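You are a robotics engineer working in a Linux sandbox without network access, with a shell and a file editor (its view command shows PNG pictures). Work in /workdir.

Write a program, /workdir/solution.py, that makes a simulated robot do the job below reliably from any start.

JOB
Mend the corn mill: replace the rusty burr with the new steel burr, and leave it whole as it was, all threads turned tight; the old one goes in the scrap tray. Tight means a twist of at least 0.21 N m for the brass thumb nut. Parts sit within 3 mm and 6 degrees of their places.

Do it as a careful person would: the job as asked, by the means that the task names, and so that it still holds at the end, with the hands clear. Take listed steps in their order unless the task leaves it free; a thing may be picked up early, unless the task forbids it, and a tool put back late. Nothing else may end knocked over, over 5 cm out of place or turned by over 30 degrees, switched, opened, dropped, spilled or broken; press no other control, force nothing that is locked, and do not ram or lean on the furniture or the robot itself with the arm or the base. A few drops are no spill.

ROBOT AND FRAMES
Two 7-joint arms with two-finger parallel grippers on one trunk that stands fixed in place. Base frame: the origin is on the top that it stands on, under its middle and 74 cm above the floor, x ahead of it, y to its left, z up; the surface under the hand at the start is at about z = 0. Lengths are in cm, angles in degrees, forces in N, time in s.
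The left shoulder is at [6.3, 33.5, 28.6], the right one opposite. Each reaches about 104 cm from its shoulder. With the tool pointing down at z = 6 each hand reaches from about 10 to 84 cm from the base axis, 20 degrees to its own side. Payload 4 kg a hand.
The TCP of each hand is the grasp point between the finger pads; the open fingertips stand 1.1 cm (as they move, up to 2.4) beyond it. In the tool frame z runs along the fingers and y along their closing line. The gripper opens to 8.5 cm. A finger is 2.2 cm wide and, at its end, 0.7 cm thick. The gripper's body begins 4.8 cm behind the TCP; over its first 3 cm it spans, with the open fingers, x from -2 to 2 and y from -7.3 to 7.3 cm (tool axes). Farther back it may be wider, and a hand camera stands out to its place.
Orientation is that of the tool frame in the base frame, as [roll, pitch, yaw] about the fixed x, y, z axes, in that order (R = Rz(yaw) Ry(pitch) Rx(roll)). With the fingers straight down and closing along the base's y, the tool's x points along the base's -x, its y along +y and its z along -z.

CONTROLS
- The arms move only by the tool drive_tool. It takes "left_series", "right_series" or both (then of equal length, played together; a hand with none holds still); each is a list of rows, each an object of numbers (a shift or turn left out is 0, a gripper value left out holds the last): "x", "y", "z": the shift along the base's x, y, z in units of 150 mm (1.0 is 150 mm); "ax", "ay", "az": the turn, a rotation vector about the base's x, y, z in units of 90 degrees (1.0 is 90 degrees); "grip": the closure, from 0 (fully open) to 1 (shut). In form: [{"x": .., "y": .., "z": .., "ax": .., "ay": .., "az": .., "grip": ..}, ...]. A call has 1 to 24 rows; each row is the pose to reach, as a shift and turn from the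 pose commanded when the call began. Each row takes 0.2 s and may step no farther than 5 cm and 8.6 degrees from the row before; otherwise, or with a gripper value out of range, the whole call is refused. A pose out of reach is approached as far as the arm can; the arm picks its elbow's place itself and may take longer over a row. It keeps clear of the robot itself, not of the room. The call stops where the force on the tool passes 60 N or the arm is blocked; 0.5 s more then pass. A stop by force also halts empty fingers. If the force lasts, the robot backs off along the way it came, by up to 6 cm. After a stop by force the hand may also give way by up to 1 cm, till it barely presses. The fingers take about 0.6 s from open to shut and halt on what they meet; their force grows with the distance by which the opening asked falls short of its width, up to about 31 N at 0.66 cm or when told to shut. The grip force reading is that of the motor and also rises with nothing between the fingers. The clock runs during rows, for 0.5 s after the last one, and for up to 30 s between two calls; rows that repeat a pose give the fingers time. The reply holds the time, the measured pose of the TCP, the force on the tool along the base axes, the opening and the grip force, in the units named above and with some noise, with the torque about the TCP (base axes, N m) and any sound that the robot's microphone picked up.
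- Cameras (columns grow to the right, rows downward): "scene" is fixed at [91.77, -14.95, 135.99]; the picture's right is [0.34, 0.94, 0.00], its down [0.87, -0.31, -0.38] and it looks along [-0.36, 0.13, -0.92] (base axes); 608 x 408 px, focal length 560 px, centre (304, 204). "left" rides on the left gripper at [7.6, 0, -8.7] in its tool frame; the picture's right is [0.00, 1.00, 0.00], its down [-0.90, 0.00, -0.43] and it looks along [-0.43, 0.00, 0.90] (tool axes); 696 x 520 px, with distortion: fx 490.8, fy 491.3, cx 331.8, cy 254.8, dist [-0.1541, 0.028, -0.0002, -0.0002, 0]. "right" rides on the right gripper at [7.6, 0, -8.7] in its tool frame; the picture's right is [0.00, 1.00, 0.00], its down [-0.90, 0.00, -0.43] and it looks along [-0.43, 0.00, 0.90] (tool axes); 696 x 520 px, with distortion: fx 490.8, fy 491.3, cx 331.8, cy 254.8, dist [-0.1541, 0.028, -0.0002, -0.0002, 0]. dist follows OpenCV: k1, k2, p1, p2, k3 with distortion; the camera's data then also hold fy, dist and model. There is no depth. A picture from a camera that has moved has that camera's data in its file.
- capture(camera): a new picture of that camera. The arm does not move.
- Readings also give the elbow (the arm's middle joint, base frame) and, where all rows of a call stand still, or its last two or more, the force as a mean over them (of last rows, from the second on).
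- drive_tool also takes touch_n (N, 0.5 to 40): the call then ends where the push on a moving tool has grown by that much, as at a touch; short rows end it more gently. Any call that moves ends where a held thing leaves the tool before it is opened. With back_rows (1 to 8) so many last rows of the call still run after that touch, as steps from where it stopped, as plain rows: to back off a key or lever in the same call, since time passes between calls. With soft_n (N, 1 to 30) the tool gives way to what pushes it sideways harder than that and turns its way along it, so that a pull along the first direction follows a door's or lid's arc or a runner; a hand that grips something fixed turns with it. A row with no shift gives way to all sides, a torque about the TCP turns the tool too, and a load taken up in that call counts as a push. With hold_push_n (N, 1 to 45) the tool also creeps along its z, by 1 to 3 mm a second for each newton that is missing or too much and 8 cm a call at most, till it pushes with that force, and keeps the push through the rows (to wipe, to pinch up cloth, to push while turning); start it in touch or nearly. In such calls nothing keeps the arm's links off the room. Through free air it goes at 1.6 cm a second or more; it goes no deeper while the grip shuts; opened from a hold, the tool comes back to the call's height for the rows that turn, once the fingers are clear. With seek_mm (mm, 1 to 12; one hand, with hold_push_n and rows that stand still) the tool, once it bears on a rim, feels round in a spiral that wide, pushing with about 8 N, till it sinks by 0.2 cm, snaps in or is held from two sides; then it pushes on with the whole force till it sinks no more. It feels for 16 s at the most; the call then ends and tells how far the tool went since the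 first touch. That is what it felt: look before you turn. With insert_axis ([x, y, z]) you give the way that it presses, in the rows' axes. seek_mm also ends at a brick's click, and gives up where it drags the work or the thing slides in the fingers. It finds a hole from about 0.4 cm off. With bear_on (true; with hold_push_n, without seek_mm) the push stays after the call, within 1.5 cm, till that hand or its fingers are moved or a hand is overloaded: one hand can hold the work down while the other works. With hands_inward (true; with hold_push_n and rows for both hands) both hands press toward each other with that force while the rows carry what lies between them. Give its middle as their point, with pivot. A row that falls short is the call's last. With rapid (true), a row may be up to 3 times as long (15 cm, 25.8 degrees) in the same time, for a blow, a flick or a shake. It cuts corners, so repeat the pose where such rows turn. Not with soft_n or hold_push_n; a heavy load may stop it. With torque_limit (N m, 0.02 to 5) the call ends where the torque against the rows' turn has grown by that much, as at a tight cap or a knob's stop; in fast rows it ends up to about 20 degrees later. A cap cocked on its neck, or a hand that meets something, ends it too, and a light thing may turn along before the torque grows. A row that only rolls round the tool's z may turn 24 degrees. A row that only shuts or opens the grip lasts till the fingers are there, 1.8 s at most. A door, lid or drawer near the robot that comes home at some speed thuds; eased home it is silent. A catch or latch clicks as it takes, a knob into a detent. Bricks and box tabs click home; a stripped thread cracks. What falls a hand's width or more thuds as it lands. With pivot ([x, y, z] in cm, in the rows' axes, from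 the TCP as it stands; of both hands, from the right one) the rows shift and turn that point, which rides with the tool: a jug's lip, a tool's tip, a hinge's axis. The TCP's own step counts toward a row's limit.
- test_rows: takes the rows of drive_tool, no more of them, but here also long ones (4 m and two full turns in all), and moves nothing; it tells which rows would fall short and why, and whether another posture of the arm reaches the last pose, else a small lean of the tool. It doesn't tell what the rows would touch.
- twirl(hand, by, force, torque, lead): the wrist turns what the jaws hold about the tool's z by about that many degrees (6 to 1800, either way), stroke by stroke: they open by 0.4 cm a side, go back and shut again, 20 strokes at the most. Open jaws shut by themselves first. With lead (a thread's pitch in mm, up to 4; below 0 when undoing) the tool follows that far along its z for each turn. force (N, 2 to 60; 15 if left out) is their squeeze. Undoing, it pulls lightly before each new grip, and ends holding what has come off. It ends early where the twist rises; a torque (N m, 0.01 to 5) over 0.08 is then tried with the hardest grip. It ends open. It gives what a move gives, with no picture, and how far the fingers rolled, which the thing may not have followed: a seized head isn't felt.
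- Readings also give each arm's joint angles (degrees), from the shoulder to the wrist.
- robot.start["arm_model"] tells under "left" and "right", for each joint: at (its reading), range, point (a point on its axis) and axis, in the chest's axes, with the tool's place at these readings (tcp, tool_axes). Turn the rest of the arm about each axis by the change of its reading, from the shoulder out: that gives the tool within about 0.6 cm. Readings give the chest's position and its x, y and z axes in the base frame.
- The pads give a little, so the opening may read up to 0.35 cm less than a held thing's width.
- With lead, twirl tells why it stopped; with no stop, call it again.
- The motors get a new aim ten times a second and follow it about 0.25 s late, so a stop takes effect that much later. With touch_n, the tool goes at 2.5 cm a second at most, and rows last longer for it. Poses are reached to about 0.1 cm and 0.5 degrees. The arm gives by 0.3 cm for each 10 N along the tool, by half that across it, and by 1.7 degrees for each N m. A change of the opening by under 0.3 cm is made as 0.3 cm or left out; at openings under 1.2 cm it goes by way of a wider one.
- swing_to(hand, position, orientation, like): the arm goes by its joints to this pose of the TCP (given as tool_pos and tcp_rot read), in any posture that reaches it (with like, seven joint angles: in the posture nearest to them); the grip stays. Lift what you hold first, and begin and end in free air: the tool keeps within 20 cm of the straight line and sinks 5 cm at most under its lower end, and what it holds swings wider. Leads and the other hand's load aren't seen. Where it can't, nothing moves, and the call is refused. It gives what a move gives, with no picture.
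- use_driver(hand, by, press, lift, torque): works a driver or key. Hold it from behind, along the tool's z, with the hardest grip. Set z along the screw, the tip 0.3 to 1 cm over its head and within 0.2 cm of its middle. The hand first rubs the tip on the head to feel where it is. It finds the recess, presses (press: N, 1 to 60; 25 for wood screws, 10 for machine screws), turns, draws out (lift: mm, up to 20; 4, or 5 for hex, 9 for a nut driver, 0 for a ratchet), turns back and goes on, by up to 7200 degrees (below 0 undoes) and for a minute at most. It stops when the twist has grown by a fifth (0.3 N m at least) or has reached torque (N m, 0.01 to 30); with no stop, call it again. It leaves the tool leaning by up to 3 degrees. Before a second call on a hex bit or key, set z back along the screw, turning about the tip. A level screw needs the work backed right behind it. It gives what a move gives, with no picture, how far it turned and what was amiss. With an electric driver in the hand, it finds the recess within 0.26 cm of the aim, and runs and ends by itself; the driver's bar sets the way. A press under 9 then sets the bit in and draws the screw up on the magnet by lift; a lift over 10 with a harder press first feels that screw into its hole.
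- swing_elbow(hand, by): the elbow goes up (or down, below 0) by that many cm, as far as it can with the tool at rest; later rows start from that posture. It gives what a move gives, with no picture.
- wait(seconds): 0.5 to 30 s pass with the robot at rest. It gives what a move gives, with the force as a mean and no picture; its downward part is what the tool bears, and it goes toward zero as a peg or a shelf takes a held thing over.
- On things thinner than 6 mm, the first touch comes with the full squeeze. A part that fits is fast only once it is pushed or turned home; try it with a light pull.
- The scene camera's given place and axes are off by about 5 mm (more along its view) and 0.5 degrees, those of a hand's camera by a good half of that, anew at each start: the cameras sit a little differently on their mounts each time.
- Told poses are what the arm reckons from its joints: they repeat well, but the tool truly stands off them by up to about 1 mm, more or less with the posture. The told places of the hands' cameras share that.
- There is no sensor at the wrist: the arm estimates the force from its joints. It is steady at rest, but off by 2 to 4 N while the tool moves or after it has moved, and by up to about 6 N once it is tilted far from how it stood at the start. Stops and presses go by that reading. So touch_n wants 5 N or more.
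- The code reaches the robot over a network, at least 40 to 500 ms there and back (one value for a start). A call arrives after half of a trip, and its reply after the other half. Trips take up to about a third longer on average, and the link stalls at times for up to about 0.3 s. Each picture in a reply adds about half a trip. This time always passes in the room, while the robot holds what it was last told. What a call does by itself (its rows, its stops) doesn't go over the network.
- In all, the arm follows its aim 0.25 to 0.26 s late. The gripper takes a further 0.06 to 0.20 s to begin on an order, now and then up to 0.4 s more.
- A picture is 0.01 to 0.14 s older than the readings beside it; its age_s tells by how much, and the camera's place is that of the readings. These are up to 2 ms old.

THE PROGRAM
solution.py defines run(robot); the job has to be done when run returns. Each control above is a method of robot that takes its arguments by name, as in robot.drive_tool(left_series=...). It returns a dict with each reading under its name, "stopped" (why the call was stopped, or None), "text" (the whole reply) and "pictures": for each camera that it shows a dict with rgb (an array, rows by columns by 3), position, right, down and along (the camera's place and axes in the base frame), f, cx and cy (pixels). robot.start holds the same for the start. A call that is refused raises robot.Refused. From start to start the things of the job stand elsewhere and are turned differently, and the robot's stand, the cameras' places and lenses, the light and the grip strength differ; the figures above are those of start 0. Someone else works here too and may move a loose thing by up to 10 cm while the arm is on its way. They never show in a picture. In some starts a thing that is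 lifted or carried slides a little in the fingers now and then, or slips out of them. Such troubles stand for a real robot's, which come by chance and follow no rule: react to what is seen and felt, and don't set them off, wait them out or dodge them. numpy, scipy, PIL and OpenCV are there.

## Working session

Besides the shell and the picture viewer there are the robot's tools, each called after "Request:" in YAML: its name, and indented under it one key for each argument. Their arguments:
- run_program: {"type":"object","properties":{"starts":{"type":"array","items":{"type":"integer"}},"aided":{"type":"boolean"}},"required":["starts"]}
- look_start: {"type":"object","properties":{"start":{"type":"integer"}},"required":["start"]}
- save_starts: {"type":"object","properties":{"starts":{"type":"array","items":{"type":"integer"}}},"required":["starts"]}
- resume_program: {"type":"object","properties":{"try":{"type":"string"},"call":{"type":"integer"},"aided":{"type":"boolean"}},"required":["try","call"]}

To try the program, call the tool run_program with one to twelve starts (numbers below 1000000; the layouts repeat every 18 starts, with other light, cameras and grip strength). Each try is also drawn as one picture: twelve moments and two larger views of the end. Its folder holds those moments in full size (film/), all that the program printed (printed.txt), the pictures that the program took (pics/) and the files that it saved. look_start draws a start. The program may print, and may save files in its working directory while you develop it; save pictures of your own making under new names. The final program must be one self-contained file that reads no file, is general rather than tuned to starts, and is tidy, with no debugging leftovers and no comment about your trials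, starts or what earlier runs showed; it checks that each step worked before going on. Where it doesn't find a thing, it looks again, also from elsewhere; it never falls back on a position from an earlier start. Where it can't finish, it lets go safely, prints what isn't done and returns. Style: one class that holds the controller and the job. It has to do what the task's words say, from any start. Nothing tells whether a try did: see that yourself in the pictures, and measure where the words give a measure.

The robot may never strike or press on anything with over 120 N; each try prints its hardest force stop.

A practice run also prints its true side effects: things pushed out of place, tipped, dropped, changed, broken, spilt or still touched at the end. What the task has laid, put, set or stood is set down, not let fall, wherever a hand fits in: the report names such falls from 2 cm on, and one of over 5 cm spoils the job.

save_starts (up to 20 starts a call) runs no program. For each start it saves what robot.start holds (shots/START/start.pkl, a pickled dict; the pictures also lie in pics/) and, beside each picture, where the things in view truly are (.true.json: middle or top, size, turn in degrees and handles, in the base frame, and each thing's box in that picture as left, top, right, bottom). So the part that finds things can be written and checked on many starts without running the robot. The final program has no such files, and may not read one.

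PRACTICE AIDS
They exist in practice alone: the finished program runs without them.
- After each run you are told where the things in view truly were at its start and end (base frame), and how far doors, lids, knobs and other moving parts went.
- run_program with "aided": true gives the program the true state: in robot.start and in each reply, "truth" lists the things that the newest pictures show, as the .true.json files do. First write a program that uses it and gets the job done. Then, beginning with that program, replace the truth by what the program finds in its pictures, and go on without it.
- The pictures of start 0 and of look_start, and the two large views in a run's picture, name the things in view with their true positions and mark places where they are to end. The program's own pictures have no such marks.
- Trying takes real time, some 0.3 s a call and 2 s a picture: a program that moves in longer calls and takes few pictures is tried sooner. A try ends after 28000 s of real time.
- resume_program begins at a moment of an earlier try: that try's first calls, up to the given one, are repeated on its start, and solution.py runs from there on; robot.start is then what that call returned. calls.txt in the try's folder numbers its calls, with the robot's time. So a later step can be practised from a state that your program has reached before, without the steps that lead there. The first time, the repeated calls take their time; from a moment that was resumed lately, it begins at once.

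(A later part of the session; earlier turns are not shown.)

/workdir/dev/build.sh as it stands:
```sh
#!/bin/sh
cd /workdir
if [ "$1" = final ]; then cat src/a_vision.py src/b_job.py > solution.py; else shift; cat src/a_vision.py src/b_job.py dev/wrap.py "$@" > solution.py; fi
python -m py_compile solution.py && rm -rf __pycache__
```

Request:
run_program:
  starts: [98,99,101,102,104,105,106,107,108,109,110,118]
  aided: true

```text
start 98: the program ran to its end; ended at 622 s after 365 calls; force stops 0; side effects: none; picture: runs/024_start98/film.png
truly, at the start (base frame, cm): steel burr middle [54.2, -12.4, 1.1], turned -76.0 degrees; mill hopper middle [53.0, -27.0, 10.0], turned 0.0 degrees; mill crank middle [57.9, -27.0, 16.7], turned 0.0 degrees; brass thumb nut middle [53.0, -27.0, 16.5], turned 0.0 degrees; rusty burr middle [53.0, -27.0, 7.3], turned 0.0 degrees; scrap top [79.0, -22.1, 0.4], turned 10.0 degrees; leaflet middle [55.1, 6.2, 13.3], turned -6.0 degrees
truly, at the end (base frame, cm): steel burr middle [54.2, -12.4, 1.1], turned -76.0 degrees; mill hopper middle [53.0, -27.0, 10.0], turned 0.0 degrees; mill crank middle [57.9, -27.2, 16.7], turned -2.0 degrees; brass thumb nut middle [53.0, -27.0, 16.5], turned 1.0 degrees; rusty burr middle [53.0, -27.0, 7.3], turned 0.0 degrees; scrap top [79.0, -22.1, 0.4], turned 10.0 degrees; scrap tray middle [79.0, -22.1, 1.3], turned 10.0 degrees; leaflet middle [55.1, 6.3, 13.3], turned -6.0 degrees
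t133 Trouble: dropped nut
t236 RESULT 0 True  109s [([68.0, -34.0, 0.9], 0)]
t297 Trouble: the nut is not where it was
t331 Trouble: dropped nut
t567 RESULT 1 True  330s [([53.0, -27.0, 17.3], 0)]
t622 end

start 99: the program ran to its end; ended at 675 s after 412 calls; force stops 0; side effects: none; picture: runs/024_start99/film.png
truly, at the start (base frame, cm): steel burr middle [57.8, -27.8, 1.1], turned 33.0 degrees; mill hopper middle [43.0, -27.0, 10.0], turned 0.0 degrees; mill crank middle [47.9, -27.0, 16.7], turned 0.0 degrees; brass thumb nut middle [43.0, -27.0, 16.5], turned 0.0 degrees; rusty burr middle [43.0, -27.0, 7.3], turned 0.0 degrees; scrap top [73.1, -32.3, 0.4], turned 3.0 degrees; leaflet middle [45.5, 4.6, 13.3], turned -20.0 degrees
truly, at the end (base frame, cm): steel burr middle [57.8, -27.8, 1.1], turned 33.0 degrees; mill hopper middle [43.0, -27.0, 10.0], turned 0.0 degrees; mill crank middle [47.9, -27.2, 16.7], turned -2.0 degrees; brass thumb nut middle [43.0, -27.0, 16.5], turned 50.0 degrees; rusty burr middle [43.0, -27.0, 7.3], turned 0.0 degrees; scrap top [73.1, -32.3, 0.4], turned 3.0 degrees; leaflet middle [45.5, 4.6, 13.3], turned -20.0 degrees; scrap tray middle [73.1, -32.3, 1.3], turned 3.0 degrees
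t141 Trouble: dropped nut
t189 Trouble: the fingers met something at the hopper
t255 RESULT 0 True  122s [([46.8, -13.8, 0.9], 0)]
t329 Trouble: dropped nut
t434 Trouble: the arm fell short
t616 RESULT 1 True  361s [([43.0, -27.0, 17.3], 0)]
t674 end

start 101: the program ran to its end; ended at 775 s after 471 calls; force stops 0; side effects: none; picture: runs/024_start101/film.png
truly, at the start (base frame, cm): steel burr middle [48.0, -36.3, 1.1], turned 92.0 degrees; mill hopper middle [43.0, -27.0, 10.0], turned 0.0 degrees; mill crank middle [47.9, -27.0, 16.7], turned 0.0 degrees; brass thumb nut middle [43.0, -27.0, 16.5], turned 0.0 degrees; rusty burr middle [43.0, -27.0, 7.3], turned 0.0 degrees; scrap top [70.1, -22.5, 0.4], turned 34.0 degrees; leaflet middle [49.8, 13.7, 13.3], turned 18.0 degrees
truly, at the end (base frame, cm): steel burr middle [48.0, -36.3, 1.1], turned 92.0 degrees; mill hopper middle [43.0, -27.0, 10.0], turned 0.0 degrees; mill crank middle [47.9, -27.1, 16.7], turned -1.0 degrees; brass thumb nut middle [43.0, -27.0, 16.5], turned 112.0 degrees; rusty burr middle [43.0, -27.0, 7.3], turned 0.0 degrees; scrap top [70.1, -22.5, 0.4], turned 34.0 degrees; scrap tray middle [70.1, -22.5, 1.3], turned 34.0 degrees; leaflet middle [49.8, 13.7, 13.3], turned 18.0 degrees
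t134 Trouble: dropped nut
t316 RESULT 0 True  187s [([57.8, -34.2, 0.9], 0)]
t362 Trouble: the crank has slipped out of the fingers
t428 Trouble: dropped nut
t718 RESULT 1 True  402s [([43.0, -27.0, 17.3], 0)]
t775 end

start 102: the program ran to its end; ended at 509 s after 296 calls; force stops 0; side effects: none; picture: runs/024_start102/film.png
truly, at the start (base frame, cm): steel burr middle [57.8, -24.3, 1.1], turned 36.0 degrees; mill hopper middle [43.0, -27.0, 10.0], turned 0.0 degrees; mill crank middle [47.9, -27.0, 16.7], turned 0.0 degrees; brass thumb nut middle [43.0, -27.0, 16.5], turned 0.0 degrees; rusty burr middle [43.0, -27.0, 7.3], turned 0.0 degrees; scrap top [72.1, -31.9, 0.4], turned -21.0 degrees; leaflet middle [44.4, 8.6, 13.3], turned -19.0 degrees
truly, at the end (base frame, cm): steel burr middle [57.8, -24.3, 1.1], turned 36.0 degrees; mill hopper middle [43.0, -27.0, 10.0], turned 0.0 degrees; mill crank middle [47.9, -27.1, 16.7], turned -2.0 degrees; brass thumb nut middle [43.0, -27.0, 16.5], turned 133.0 degrees; rusty burr middle [43.0, -27.0, 7.3], turned 0.0 degrees; scrap top [72.1, -31.9, 0.4], turned -21.0 degrees; scrap tray middle [72.1, -31.9, 1.3], turned -21.0 degrees; leaflet middle [44.4, 8.6, 13.3], turned -19.0 degrees
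t134 Trouble: dropped nut
t174 Trouble: the arm fell short
t189 RESULT 0 True  60s [([59.8, -36.0, 0.9], 0)]
t208 Trouble: dropped nut
t267 Trouble: something lies where the hopper was to go
t453 RESULT 1 True  265s [([43.0, -27.0, 17.3], 0)]
t509 end

start 104: the program ran to its end; ended at 566 s after 321 calls; force stops 0; side effects: none; picture: runs/024_start104/film.png
truly, at the start (base frame, cm): steel burr middle [53.5, -34.3, 1.1], turned -46.0 degrees; mill hopper middle [43.0, -27.0, 10.0], turned 0.0 degrees; mill crank middle [47.9, -27.0, 16.7], turned 0.0 degrees; brass thumb nut middle [43.0, -27.0, 16.5], turned 0.0 degrees; rusty burr middle [43.0, -27.0, 7.3], turned 0.0 degrees; scrap top [68.0, -16.9, 0.4], turned 137.0 degrees; leaflet middle [44.4, 15.5, 13.3], turned 10.0 degrees; scrap tray middle [68.0, -16.9, 1.3], turned 137.0 degrees
truly, at the end (base frame, cm): steel burr middle [53.5, -34.3, 1.1], turned -46.0 degrees; mill hopper middle [43.0, -27.1, 10.0], turned 3.0 degrees; mill crank middle [47.9, -27.1, 16.7], turned -1.0 degrees; brass thumb nut middle [43.0, -27.0, 16.5], turned 146.0 degrees; rusty burr middle [43.0, -27.0, 7.3], turned 0.0 degrees; scrap top [68.0, -16.9, 0.4], turned 137.0 degrees; scrap tray middle [68.0, -16.9, 1.3], turned 137.0 degrees
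t134 Trouble: dropped nut
t255 RESULT 0 True  127s [([32.0, -8.1, 0.9], 0)]
t323 Trouble: dropped nut
t510 RESULT 1 True  255s [([43.0, -27.0, 17.3], 0)]
t566 end

start 105: the program ran to its end; ended at 663 s after 325 calls; force stops 0; side effects: none; picture: runs/024_start105/film.png
truly, at the start (base frame, cm): steel burr middle [58.4, -11.1, 1.1], turned 154.0 degrees; mill hopper middle [53.0, -27.0, 10.0], turned 0.0 degrees; mill crank middle [57.9, -27.0, 16.7], turned 0.0 degrees; brass thumb nut middle [53.0, -27.0, 16.5], turned 0.0 degrees; rusty burr middle [53.0, -27.0, 7.3], turned 0.0 degrees; scrap top [78.3, -21.5, 0.4], turned -19.0 degrees; leaflet middle [61.4, 10.9, 13.3], turned 7.0 degrees
truly, at the end (base frame, cm): steel burr middle [58.4, -11.1, 1.1], turned 154.0 degrees; mill hopper middle [53.0, -27.0, 10.0], turned 1.0 degrees; mill crank middle [57.9, -27.2, 16.7], turned -2.0 degrees; brass thumb nut middle [53.0, -27.0, 16.5], turned 37.0 degrees; rusty burr middle [53.0, -27.0, 7.3], turned 0.0 degrees; scrap top [78.3, -21.5, 0.4], turned -19.0 degrees; scrap tray middle [78.3, -21.5, 1.3], turned -19.0 degrees; leaflet middle [61.4, 10.9, 13.3], turned 7.0 degrees
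t147 Trouble: dropped nut
t243 RESULT 0 True  105s [([42.0, -36.2, 0.9], 0)]
t263 Trouble: dropped nut
t524 RESULT 1 True  281s [([53.0, -27.0, 17.3], 0)]
t663 end

start 106: the program ran to its end; ended at 888 s after 546 calls; force stops 0; side effects: none; picture: runs/024_start106/film.png
truly, at the start (base frame, cm): steel burr middle [24.5, 6.1, 1.1], turned 136.0 degrees; mill hopper middle [17.0, -7.0, 10.0], turned 90.0 degrees; mill crank middle [17.0, -2.1, 16.7], turned 90.0 degrees; brass thumb nut middle [17.0, -7.0, 16.5], turned 90.0 degrees; rusty burr middle [17.0, -7.0, 7.3], turned 90.0 degrees; scrap top [13.1, 18.6, 0.4], turned 91.0 degrees
truly, at the end (base frame, cm): steel burr middle [24.5, 6.1, 1.1], turned 136.0 degrees; mill hopper middle [17.0, -7.0, 10.0], turned 90.0 degrees; mill crank middle [17.1, -2.1, 16.7], turned 88.0 degrees; brass thumb nut middle [17.0, -7.0, 16.5], turned -61.0 degrees; rusty burr middle [17.0, -7.0, 7.3], turned 90.0 degrees; scrap top [13.1, 18.6, 0.4], turned 91.0 degrees; scrap tray middle [13.1, 18.6, 1.3], turned 91.0 degrees; leaflet middle [-23.3, -1.3, 13.3], turned 96.0 degrees
t141 Trouble: dropped nut
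t235 Trouble: the nut is not where it was
t261 Trouble: the nut is not where it was
t288 Trouble: the nut is not where it was
t317 Trouble: the nut is not where it was
t342 Trouble: the nut is not where it was
t368 Trouble: the nut is not where it was
t458 RESULT 0 True  321s [([30.8, -1.5, 0.9], 0)]
t534 Trouble: dropped nut
t831 RESULT 1 True  373s [([17.0, -7.0, 17.3], 0)]
t887 end

start 107: the program ran to its end; ended at 739 s after 400 calls; force stops 0; side effects: none; picture: runs/024_start107/film.png
truly, at the start (base frame, cm): steel burr middle [67.4, -26.1, 1.1], turned -135.0 degrees; mill hopper middle [53.0, -27.0, 10.0], turned 0.0 degrees; mill crank middle [57.9, -27.0, 16.7], turned 0.0 degrees; brass thumb nut middle [53.0, -27.0, 16.5], turned 0.0 degrees; rusty burr middle [53.0, -27.0, 7.3], turned 0.0 degrees; scrap top [82.4, -17.3, 0.4], turned -20.0 degrees; leaflet middle [43.8, 6.8, 13.3], turned 7.0 degrees
truly, at the end (base frame, cm): steel burr middle [67.4, -26.1, 1.1], turned -135.0 degrees; mill hopper middle [53.0, -27.0, 10.0], turned 0.0 degrees; mill crank middle [57.9, -27.2, 16.7], turned -2.0 degrees; brass thumb nut middle [53.0, -27.0, 16.5], turned 49.0 degrees; rusty burr middle [53.0, -27.0, 7.3], turned 0.0 degrees; scrap top [82.4, -17.3, 0.4], turned -20.0 degrees; leaflet middle [43.8, 6.8, 13.3], turned 7.0 degrees; scrap tray middle [82.4, -17.3, 1.3], turned -20.0 degrees
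t155 Trouble: dropped nut
t278 RESULT 0 True  132s [([65.6, -35.7, 0.9], 0)]
t372 Trouble: dropped nut
t682 RESULT 1 True  404s [([53.0, -27.0, 17.3], 0)]
t739 end

start 108: the program ran to its end; ended at 651 s after 338 calls; force stops 0; side effects: none; picture: runs/024_start108/film.png
truly, at the start (base frame, cm): steel burr middle [43.7, 14.8, 1.1], turned 132.0 degrees; mill hopper middle [42.4, -2.8, 10.0], turned 45.0 degrees; mill crank middle [45.9, 0.6, 16.7], turned 45.0 degrees; brass thumb nut middle [42.4, -2.8, 16.5], turned 45.0 degrees; rusty burr middle [42.4, -2.8, 7.3], turned 45.0 degrees; scrap top [62.2, 19.3, 0.4], turned 50.0 degrees; leaflet middle [21.2, 18.6, 13.3], turned 36.0 degrees
truly, at the end (base frame, cm): steel burr middle [43.7, 14.8, 1.1], turned 132.0 degrees; mill hopper middle [42.4, -2.8, 10.0], turned 45.0 degrees; mill crank middle [46.0, 0.5, 16.7], turned 43.0 degrees; brass thumb nut middle [42.4, -2.8, 16.5], turned -112.0 degrees; rusty burr middle [42.4, -2.8, 7.3], turned 45.0 degrees; scrap top [62.3, 19.4, 0.4], turned 50.0 degrees; leaflet middle [21.2, 18.6, 13.3], turned 36.0 degrees; scrap tray middle [62.3, 19.4, 1.3], turned 50.0 degrees
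t148 Trouble: dropped nut
t236 Trouble: the nut is not where it was
t265 Trouble: the nut is not where it was
t280 Trouble: the nut is not where it was
t340 RESULT 0 True  199s [([25.5, -3.8, 0.9], 0)]
t423 Trouble: dropped nut
t469 Trouble: the nut has slipped out of the fingers
t592 RESULT 1 True  253s [([42.4, -2.8, 17.3], 0)]
t651 end

start 109: the program ran to its end; ended at 230 s after 133 calls; force stops 0; side effects: none; picture: runs/024_start109/film.png
truly, at the start (base frame, cm): steel burr middle [50.7, -37.2, 1.1], turned 46.0 degrees; mill hopper middle [43.0, -27.0, 10.0], turned 0.0 degrees; mill crank middle [47.9, -27.0, 16.7], turned 0.0 degrees; brass thumb nut middle [43.0, -27.0, 16.5], turned 0.0 degrees; rusty burr middle [43.0, -27.0, 7.3], turned 0.0 degrees; scrap top [69.5, -23.3, 0.4], turned -31.0 degrees; leaflet middle [46.1, 15.1, 13.3], turned 12.0 degrees
truly, at the end (base frame, cm): steel burr middle [50.7, -37.2, 1.1], turned 46.0 degrees; mill hopper middle [42.9, -27.0, 10.0], turned 0.0 degrees; mill crank middle [48.1, -27.0, 16.4], turned 0.0 degrees; brass thumb nut middle [44.3, -29.4, 10.6], turned -173.0 degrees; rusty burr middle [43.0, -27.0, 7.3], turned 0.0 degrees; scrap top [69.5, -23.3, 0.4], turned -31.0 degrees; scrap tray middle [69.5, -23.3, 1.3], turned -31.0 degrees
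t142 Trouble: dropped nut
t160 Trouble: the nut has moved
t164 Trouble: the nut has moved
t175 Trouble: the fingers did not close on the nut
t192 Trouble: the nut has moved
t198 Trouble: the nut has moved
t208 Trouble: the fingers did not close on the nut
t227 Trouble: the fingers did not close on the nut
t230 RESULT 0 False  94s [([44.3, -29.4, 10.6], 8)]
t230 end

start 110: the program ran to its end; ended at 436 s after 223 calls; force stops 0; side effects: none; picture: runs/024_start110/film.png
truly, at the start (base frame, cm): steel burr middle [40.7, 13.4, 1.1], turned -77.0 degrees; mill hopper middle [49.5, 4.2, 10.0], turned 45.0 degrees; mill crank middle [53.0, 7.7, 16.7], turned 45.0 degrees; brass thumb nut middle [49.5, 4.2, 16.5], turned 45.0 degrees; rusty burr middle [49.5, 4.2, 7.3], turned 45.0 degrees; scrap top [68.2, 19.8, 0.4], turned 69.0 degrees; leaflet middle [21.5, 17.8, 13.3], turned 41.0 degrees
truly, at the end (base frame, cm): steel burr middle [40.7, 13.4, 1.1], turned -77.0 degrees; mill hopper middle [49.5, 4.2, 10.0], turned 45.0 degrees; mill crank middle [53.1, 7.8, 16.4], turned 45.0 degrees; brass thumb nut middle [36.9, 15.7, 1.6], turned -63.0 degrees; rusty burr middle [49.5, 4.2, 7.3], turned 45.0 degrees; scrap top [68.2, 19.8, 0.4], turned 69.0 degrees
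t162 Trouble: dropped nut
t290 RESULT 0 True  133s [([48.4, -10.9, 0.9], 0)]
t386 Trouble: dropped nut
t427 Trouble: the arm finds no way there
t428 Trouble: the arm finds no way there
t430 Trouble: the arm finds no way there
t432 Trouble: the arm finds no way there
t433 Trouble: the arm finds no way there
t434 Trouble: the arm finds no way there
t435 Trouble: the arm finds no way there
t435 RESULT 1 False  146s [([36.9, 15.7, 1.6], 90)]
t435 end

start 118: the program ran to its end; ended at 1272 s after 853 calls; force stops 0; side effects: none; picture: runs/024_start118/film.png
truly, at the start (base frame, cm): steel burr middle [26.2, -12.5, 1.1], turned -32.0 degrees; mill hopper middle [17.0, -17.0, 10.0], turned 90.0 degrees; mill crank middle [17.0, -12.1, 16.7], turned 90.0 degrees; brass thumb nut middle [17.0, -17.0, 16.5], turned 90.0 degrees; rusty burr middle [17.0, -17.0, 7.3], turned 90.0 degrees; scrap top [14.6, 9.8, 0.4], turned -79.0 degrees
truly, at the end (base frame, cm): steel burr middle [26.2, -12.5, 1.1], turned -32.0 degrees; mill hopper middle [-2.1, -16.0, 3.8], turned 59.0 degrees; mill crank middle [28.0, 0.8, 2.7], turned 90.0 degrees; brass thumb nut middle [27.9, -25.9, 1.5], turned -61.0 degrees; scrap top [14.6, 9.8, 0.4], turned -79.0 degrees; scrap tray middle [14.6, 9.8, 1.3], turned -79.0 degrees
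t140 Trouble: dropped nut
t362 Trouble: the nut will not stand
t516 Trouble: the nut will not stand
t668 Trouble: the nut will not stand
t819 Trouble: the nut will not stand
t971 Trouble: the nut will not stand
t1118 Trouble: the nut will not stand
t1271 Trouble: the nut will not stand
t1272 RESULT 0 False  1137s [([27.8, -25.9, 1.5], 90)]
t1272 end
```

```bash
cd /workdir; echo == 109; awk '/DROP nut/{f=1} f' runs/024_start109/trace.txt | head -34 | cut -c1-190; echo == 118; awk '/DROP nut/{f=1} f' runs/024_start118/trace.txt | grep  "fit nut\|!!!\|SPOT\|pinch.jaws:nut\|loosely" | sed -n 5,42p | cut -c1-190; echo == 110;  awk '/DROP nut/{f++} f>1' runs/024_start110/trace.txt | grep "fit\|test\|!!!" | head -16 | cut -c1-230
```

```text
== 109
   DROP nut 44.64 -29.59 0.00
51 t141 lay_aside.carry_aside._carry2.jaws:nut  [44.70 -29.73 23.38 | 116 0.2 -0.3] F-0 -2 -1 Mz0.04 w4.05 J-45 40 -83 102 41 76 68 e61  
52 t142 lay_aside.carry_aside._carry2.jaws:nut  [44.70 -29.74 23.28 | 116 0.2 -0.3] F-0 -2 0 Mz0.11 w0.0 J-45 40 -83 102 41 76 68 e61  
!!! Trouble: dropped nut
53 t144 recover.jaws  [44.70 -29.74 23.28 | 116 0.2 -0.3] F-0 -2 0 Mz0.1 w0.99 J-45 40 -83 102 41 76 68 e61  
54 t145 recover.move  [44.68 -29.72 30.34 | 116 0.2 -0.4] F2 -1 -0 Mz0.1 w0.99 J-47 37 -88 93 37 86 72 e63  
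55 t148 lay_aside.set_right.nut_is_shut_in.where.look_down_on.travel.move:nut  [31.19 -39.38 34.00 | 36 35.3 0.2] F1 -1 2 Mz0.29 w8.53 J-133 44 -128 121 13 59 37 e59  
56 PIC lay_aside.set_right.nut_is_shut_in.where.look_down_on:nut
      fit nut [43.02 -27.08 15.60] yaw -44.8 tilt 0.0 e0.24 c0.00 NO ERR -1.28 2.32 5.90 yaw 0.0 true tilt 8
      fit nut [42.47 -30.82 14.38] yaw -0.2 tilt 5.9 e0.60 c1.00 ERR -1.83 -1.42 4.68 yaw 0.0 true tilt 8
57 t152 lay_aside.set_right.nut_is_shut_in.where.spy_on_parts.glimpse.look_down_on.travel.move:nut  [41.26 -31.75 32.88 | 34 5.1 0.0] F1 -1 1 Mz0.22 w8.48 J-121 -11 -105 98 -15 76 53 e70  
58 PIC lay_aside.set_right.nut_is_shut_in.where.spy_on_parts.glimpse.look_down_on:nut
      fit nut [44.60 -29.17 14.50] yaw 0.0 tilt 0.0 e0.41 c0.69 ERR 0.30 0.23 4.80 yaw 0.0 true tilt 8
59 t157 lay_aside.set_right.pinch_as_it_lies.reach_for.travel.move:nut  [44.76 -29.94 23.96 | 100 30.3 0.2] F1 -2 0 Mz0.23 w5.4 J-168 -30 -132 97 -42 89 147 e65  
60 PIC lay_aside.set_right.pinch_as_it_lies.reach_for.confirm:nut
      fit nut [44.13 -29.15 14.50] yaw 0.0 tilt 0.0 e0.31 c0.69 NO ERR -0.17 0.25 4.80 yaw 0.0 true tilt 8
      fit nut [48.07 -33.30 14.50] yaw 0.0 tilt 0.0 e0.26 c1.00 NO ERR 3.77 -3.90 4.80 yaw 0.0 true tilt 8
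61 t160 lay_aside.set_right.pinch_as_it_lies.reach_for.move:nut  [44.71 -29.98 19.44 | 100 30.2 0.1] F1 -3 0 Mz0.22 w4.4 J-169 -33 -134 102 -44 83 152 e63  
62 PIC lay_aside.set_right.pinch_as_it_lies.reach_for.confirm:nut
      fit nut [44.08 -29.02 14.50] yaw 0.0 tilt 0.0 e0.23 c0.62 NO ERR -0.22 0.38 4.80 yaw 0.0 true tilt 8
      fit nut [47.55 -32.51 14.50] yaw 0.0 tilt 0.0 e0.46 c0.75 ERR 3.25 -3.11 4.80 yaw 0.0 true tilt 8
!!! Trouble: the nut has moved
63 t161 recover.move  [44.74 -29.92 26.51 | 100 30.0 0.0] F0 -2 -1 Mz0.12 w4.4 J-166 -28 -131 95 -41 92 144 e66  
64 t163 lay_aside.set_right.pinch_as_it_lies.reach_for.travel.move:nut  [47.70 -32.97 24.11 | 100 15.2 0.2] F-0 -1 0 Mz0.12 w5.4 J-160 -29 -128 93 -34 81 139 e65  
65 PIC lay_aside.set_right.pinch_as_it_lies.reach_for.confirm:nut
      fit nut [49.02 -33.19 14.50] yaw 0.0 tilt 0.0 e0.24 c0.88 NO ERR 4.72 -3.79 4.80 yaw 0.0 true tilt 8
      fit nut [49.03 -33.21 14.50] yaw 0.0 tilt 0.0 e0.24 c0.88 NO ERR 4.73 -3.81 4.80 yaw 0.0 true tilt 8
66 t164 lay_aside.set_right.pinch_as_it_lies.reach_for.move:nut  [47.65 -32.95 19.61 | 100 15.3 0.1] F0 -2 -2 Mz0.19 w4.4 J-160 -32 -129 98 -38 75 143 e64  
67 PIC lay_aside.set_right.pinch_as_it_lies.reach_for.confirm:nut
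      fit nut [48.68 -32.46 14.50] yaw 0.0 tilt 0.0 e0.56 c0.81 ERR 4.38 -3.06 4.80 yaw 0.0 true tilt 8
!!! Trouble: the nut has moved
68 t166 recover.move  [47.63 -32.97 26.64 | 100 15.1 0.1] F-0 -1 0 Mz0.06 w4.4 J-159 -28 -127 90 -33 84 137 e66  
69 t168 lay_aside.set_right.pinch_as_it_lies.reach_for.travel.move:nut  [48.70 -32.91 24.11 | 100 15.2 0.2] F1 -1 0 Mz0.24 w5.4 J-160 -30 -129 91 -35 82 138 e65  
70 PIC lay_aside.set_right.pinch_as_it_lies.reach_for.confirm:nut
== 118
   SPOT hopper -2 -16 0 90
   SPOT crank 28 -4 0 90
   SPOT nut 28 -26 0 90
      fit nut [-0.16 -15.12 3.50] yaw 0.0 tilt 0.0 e0.50 c0.08 NO ERR -18.26 3.78 -5.50 yaw 0.0 true tilt 90
      fit nut [17.04 -16.85 16.21] yaw 127.7 tilt 0.0 e0.25 c0.18 NO ERR -1.07 2.06 7.21 yaw 0.0 true tilt 90
      fit nut [18.61 -19.48 9.90] yaw -239.8 tilt 90.0 e0.49 c0.86 ERR 0.06 0.20 0.00 yaw 0.0 true tilt 90
      fit nut [18.58 -19.47 9.90] yaw -240.3 tilt 90.0 e0.60 c1.00 ERR 0.03 0.21 0.00 yaw 0.0 true tilt 90
      fit nut [18.57 -19.58 9.90] yaw -238.0 tilt 90.0 e0.71 c0.94 ERR -0.01 0.08 0.00 yaw 0.0 true tilt 90
      fit nut [18.56 -19.53 9.90] yaw -237.9 tilt 90.0 e0.62 c0.86 ERR -0.01 0.14 0.00 yaw 0.0 true tilt 90
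105 t226 lay_aside.set_right.pinch_as_it_lies.pinch.jaws:nut  [18.15 -18.77 11.32 | -58 -15.0 0.1] F0 0 3 Mz0.0 w3.0 J89 53 32 66 -27 83 1 e53  
   SPOT nut 28 -26 0 90
108 t235 lay_aside.set_right.put_down_loosely.move:nut  [28.12 -25.79 2.93 | 30 -15.0 -0.1] F0 0 1 Mz0.06 w3.0 J80 64 42 66 -56 71 -61 e47 stopped in row 9 (left hand): the force on the tool
109 t236 lay_aside.set_right.put_down_loosely.jaws:nut  [28.12 -25.80 2.92 | 30 -15.0 -0.1] F0 0 1 Mz0.08 w4.4 J80 64 42 66 -56 71 -61 e47  
110 t238 lay_aside.set_right.put_down_loosely.move:nut  [29.01 -25.29 10.82 | 30 -14.9 -0.2] F0 -0 0 Mz-0.14 w4.4 J80 58 43 64 -52 78 -65 e51  
      fit nut [19.84 -16.76 8.40] yaw 0.0 tilt 0.0 e0.26 c0.00 NO ERR -8.26 9.04 7.80 yaw 0.0 true tilt 90
      fit nut [-1.47 -18.13 3.50] yaw 0.0 tilt 0.0 e0.50 c0.01 NO ERR -29.57 7.67 2.90 yaw 0.0 true tilt 90
      fit nut [29.01 -25.27 1.50] yaw -151.8 tilt 90.0 e0.43 c1.00 ERR 0.12 0.10 0.00 yaw 0.0 true tilt 90
      fit nut [28.99 -25.28 1.50] yaw -151.4 tilt 90.0 e0.47 c1.00 ERR 0.10 0.09 0.00 yaw 0.0 true tilt 90
      fit nut [28.97 -25.25 1.50] yaw -150.7 tilt 90.0 e0.68 c0.94 ERR 0.09 0.11 0.00 yaw 0.0 true tilt 90
      fit nut [28.98 -25.23 1.50] yaw -148.8 tilt 90.0 e0.69 c0.93 ERR 0.11 0.10 0.00 yaw 0.0 true tilt 90
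121 t261 lay_aside.set_right.pinch_as_it_lies.pinch.jaws:nut  [27.91 -25.90 2.96 | 31 -0.0 0.2] F-1 0 1 Mz0.08 w3.0 J89 66 49 64 -47 69 -75 e46  
   SPOT nut 28 -26 0 90
124 t266 lay_aside.set_right.put_down_loosely.move:nut  [27.69 -26.12 2.96 | 30 -0.0 0.2] F-0 0 2 Mz0.08 w3.0 J90 66 48 63 -47 70 -74 e46 stopped in row 9 (left hand): the force on the tool 
125 t268 lay_aside.set_right.put_down_loosely.jaws:nut  [27.70 -26.13 2.95 | 30 -0.0 0.2] F-0 0 2 Mz0.07 w4.4 J90 66 48 63 -47 70 -74 e46  
126 t269 lay_aside.set_right.put_down_loosely.move:nut  [27.74 -26.10 11.00 | 30 -0.0 0.1] F-0 2 0 Mz0.11 w4.4 J89 60 50 60 -42 77 -77 e49  
      fit nut [19.81 -16.74 8.40] yaw 0.0 tilt 0.0 e0.21 c0.00 NO ERR -8.09 9.26 7.80 yaw 0.0 true tilt 90
      fit nut [-1.44 -17.89 3.50] yaw 0.0 tilt 0.0 e0.50 c0.04 NO ERR -29.34 8.11 2.90 yaw 0.0 true tilt 90
      fit nut [28.73 -25.41 1.50] yaw -150.8 tilt 90.0 e0.43 c1.00 ERR 0.05 0.15 0.00 yaw 0.0 true tilt 90
      fit nut [28.75 -25.42 1.50] yaw -151.1 tilt 90.0 e0.51 c1.00 ERR 0.06 0.15 0.00 yaw 0.0 true tilt 90
      fit nut [28.75 -25.39 1.50] yaw -150.3 tilt 90.0 e0.73 c0.94 ERR 0.07 0.16 0.00 yaw 0.0 true tilt 90
      fit nut [28.74 -25.39 1.50] yaw -149.0 tilt 90.0 e0.67 c0.93 ERR 0.06 0.15 0.00 yaw 0.0 true tilt 90
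137 t292 lay_aside.set_right.pinch_as_it_lies.pinch.jaws:nut  [27.68 -25.97 2.96 | 31 -0.0 0.1] F1 0 3 Mz0.13 w3.0 J90 65 48 64 -47 69 -75 e46  
   SPOT nut 28 -26 0 90
140 t297 lay_aside.set_right.put_down_loosely.move:nut  [27.76 -25.94 2.96 | 30 -0.0 0.0] F-0 1 2 Mz-0.02 w3.0 J90 65 48 64 -47 69 -74 e46 stopped in row 9 (left hand): the force on the tool
141 t299 lay_aside.set_right.put_down_loosely.jaws:nut  [27.76 -25.94 2.95 | 30 -0.0 0.0] F0 1 1 Mz-0.02 w4.4 J90 65 48 64 -47 69 -74 e46  
142 t300 lay_aside.set_right.put_down_loosely.move:nut  [27.75 -25.87 10.98 | 30 -0.0 0.0] F-2 0 -0 Mz-0.22 w4.4 J89 59 50 60 -42 77 -76 e50  
      fit nut [19.83 -16.75 8.40] yaw 0.0 tilt 0.0 e0.22 c0.00 NO ERR -8.07 9.15 7.80 yaw 0.0 true tilt 90
      fit nut [-1.57 -17.82 3.50] yaw 0.0 tilt 0.0 e0.50 c0.04 NO ERR -29.47 8.08 2.90 yaw 0.0 true tilt 90
== 110
!!! Trouble: dropped nut
      fit nut [49.48 4.28 15.60] yaw 14.9 tilt 0.0 e0.43 c0.00 NO ERR 12.56 -11.42 14.90 yaw 0.0 true tilt 90
      fit nut [52.54 4.90 14.50] yaw 0.0 tilt 0.0 e0.17 c0.00 NO ERR 15.64 -10.80 13.80 yaw 0.0 true tilt 90
      fit nut [50.74 3.97 8.40] yaw 0.0 tilt 0.0 e0.51 c0.00 NO ERR 13.84 -11.73 7.70 yaw 0.0 true tilt 90
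      fit nut [49.48 4.28 9.70] yaw 0.0 tilt 0.0 e0.50 c0.00 NO ERR 12.58 -11.42 9.00 yaw 0.0 true tilt 90
      fit nut [37.81 14.39 1.50] yaw -255.0 tilt 90.0 e0.35 c0.89 NO ERR 0.67 -0.44 -0.10 yaw 0.0 true tilt 90
      fit nut [37.69 16.10 1.50] yaw -152.5 tilt 90.0 e0.37 c1.00 NO ERR -0.01 -0.01 -0.10 yaw 0.0 true tilt 90
      fit nut [49.48 4.28 15.60] yaw 14.9 tilt 0.0 e0.34 c0.00 NO ERR 12.58 -11.41 14.90 yaw 0.0 true tilt 90
      fit nut [51.57 2.94 16.30] yaw 180.0 tilt 180.0 e0.25 c0.07 NO ERR 14.67 -12.76 13.80 yaw 0.0 true tilt 90
      fit nut [51.88 5.94 9.90] yaw -137.8 tilt 90.0 e0.24 c0.07 NO ERR 14.31 -10.37 8.30 yaw 0.0 true tilt 90
      fit nut [51.59 5.68 9.70] yaw 0.0 tilt 0.0 e0.50 c0.03 NO ERR 14.69 -10.02 9.00 yaw 0.0 true tilt 90
      fit nut [37.88 15.25 0.00] yaw 0.0 tilt 0.0 e0.33 c0.75 NO ERR 0.98 -0.45 -0.70 yaw 0.0 true tilt 90
      fit nut [37.74 16.07 1.50] yaw -152.5 tilt 90.0 e0.43 c1.00 ERR 0.04 -0.04 -0.10 yaw 0.0 true tilt 90
!!! Trouble: the arm finds no way there
!!! Trouble: the arm finds no way there
!!! Trouble: the arm finds no way there
```

```bash
cd /workdir && sh dev/build.sh dev && timeout 280 python dev/dry.py 2 2>/dev/null | tail; grep -B6 -A2 '!!!' /tmp/dry2/trace.txt | cut -c1-200 | head -30
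```

```text
(no output)
```

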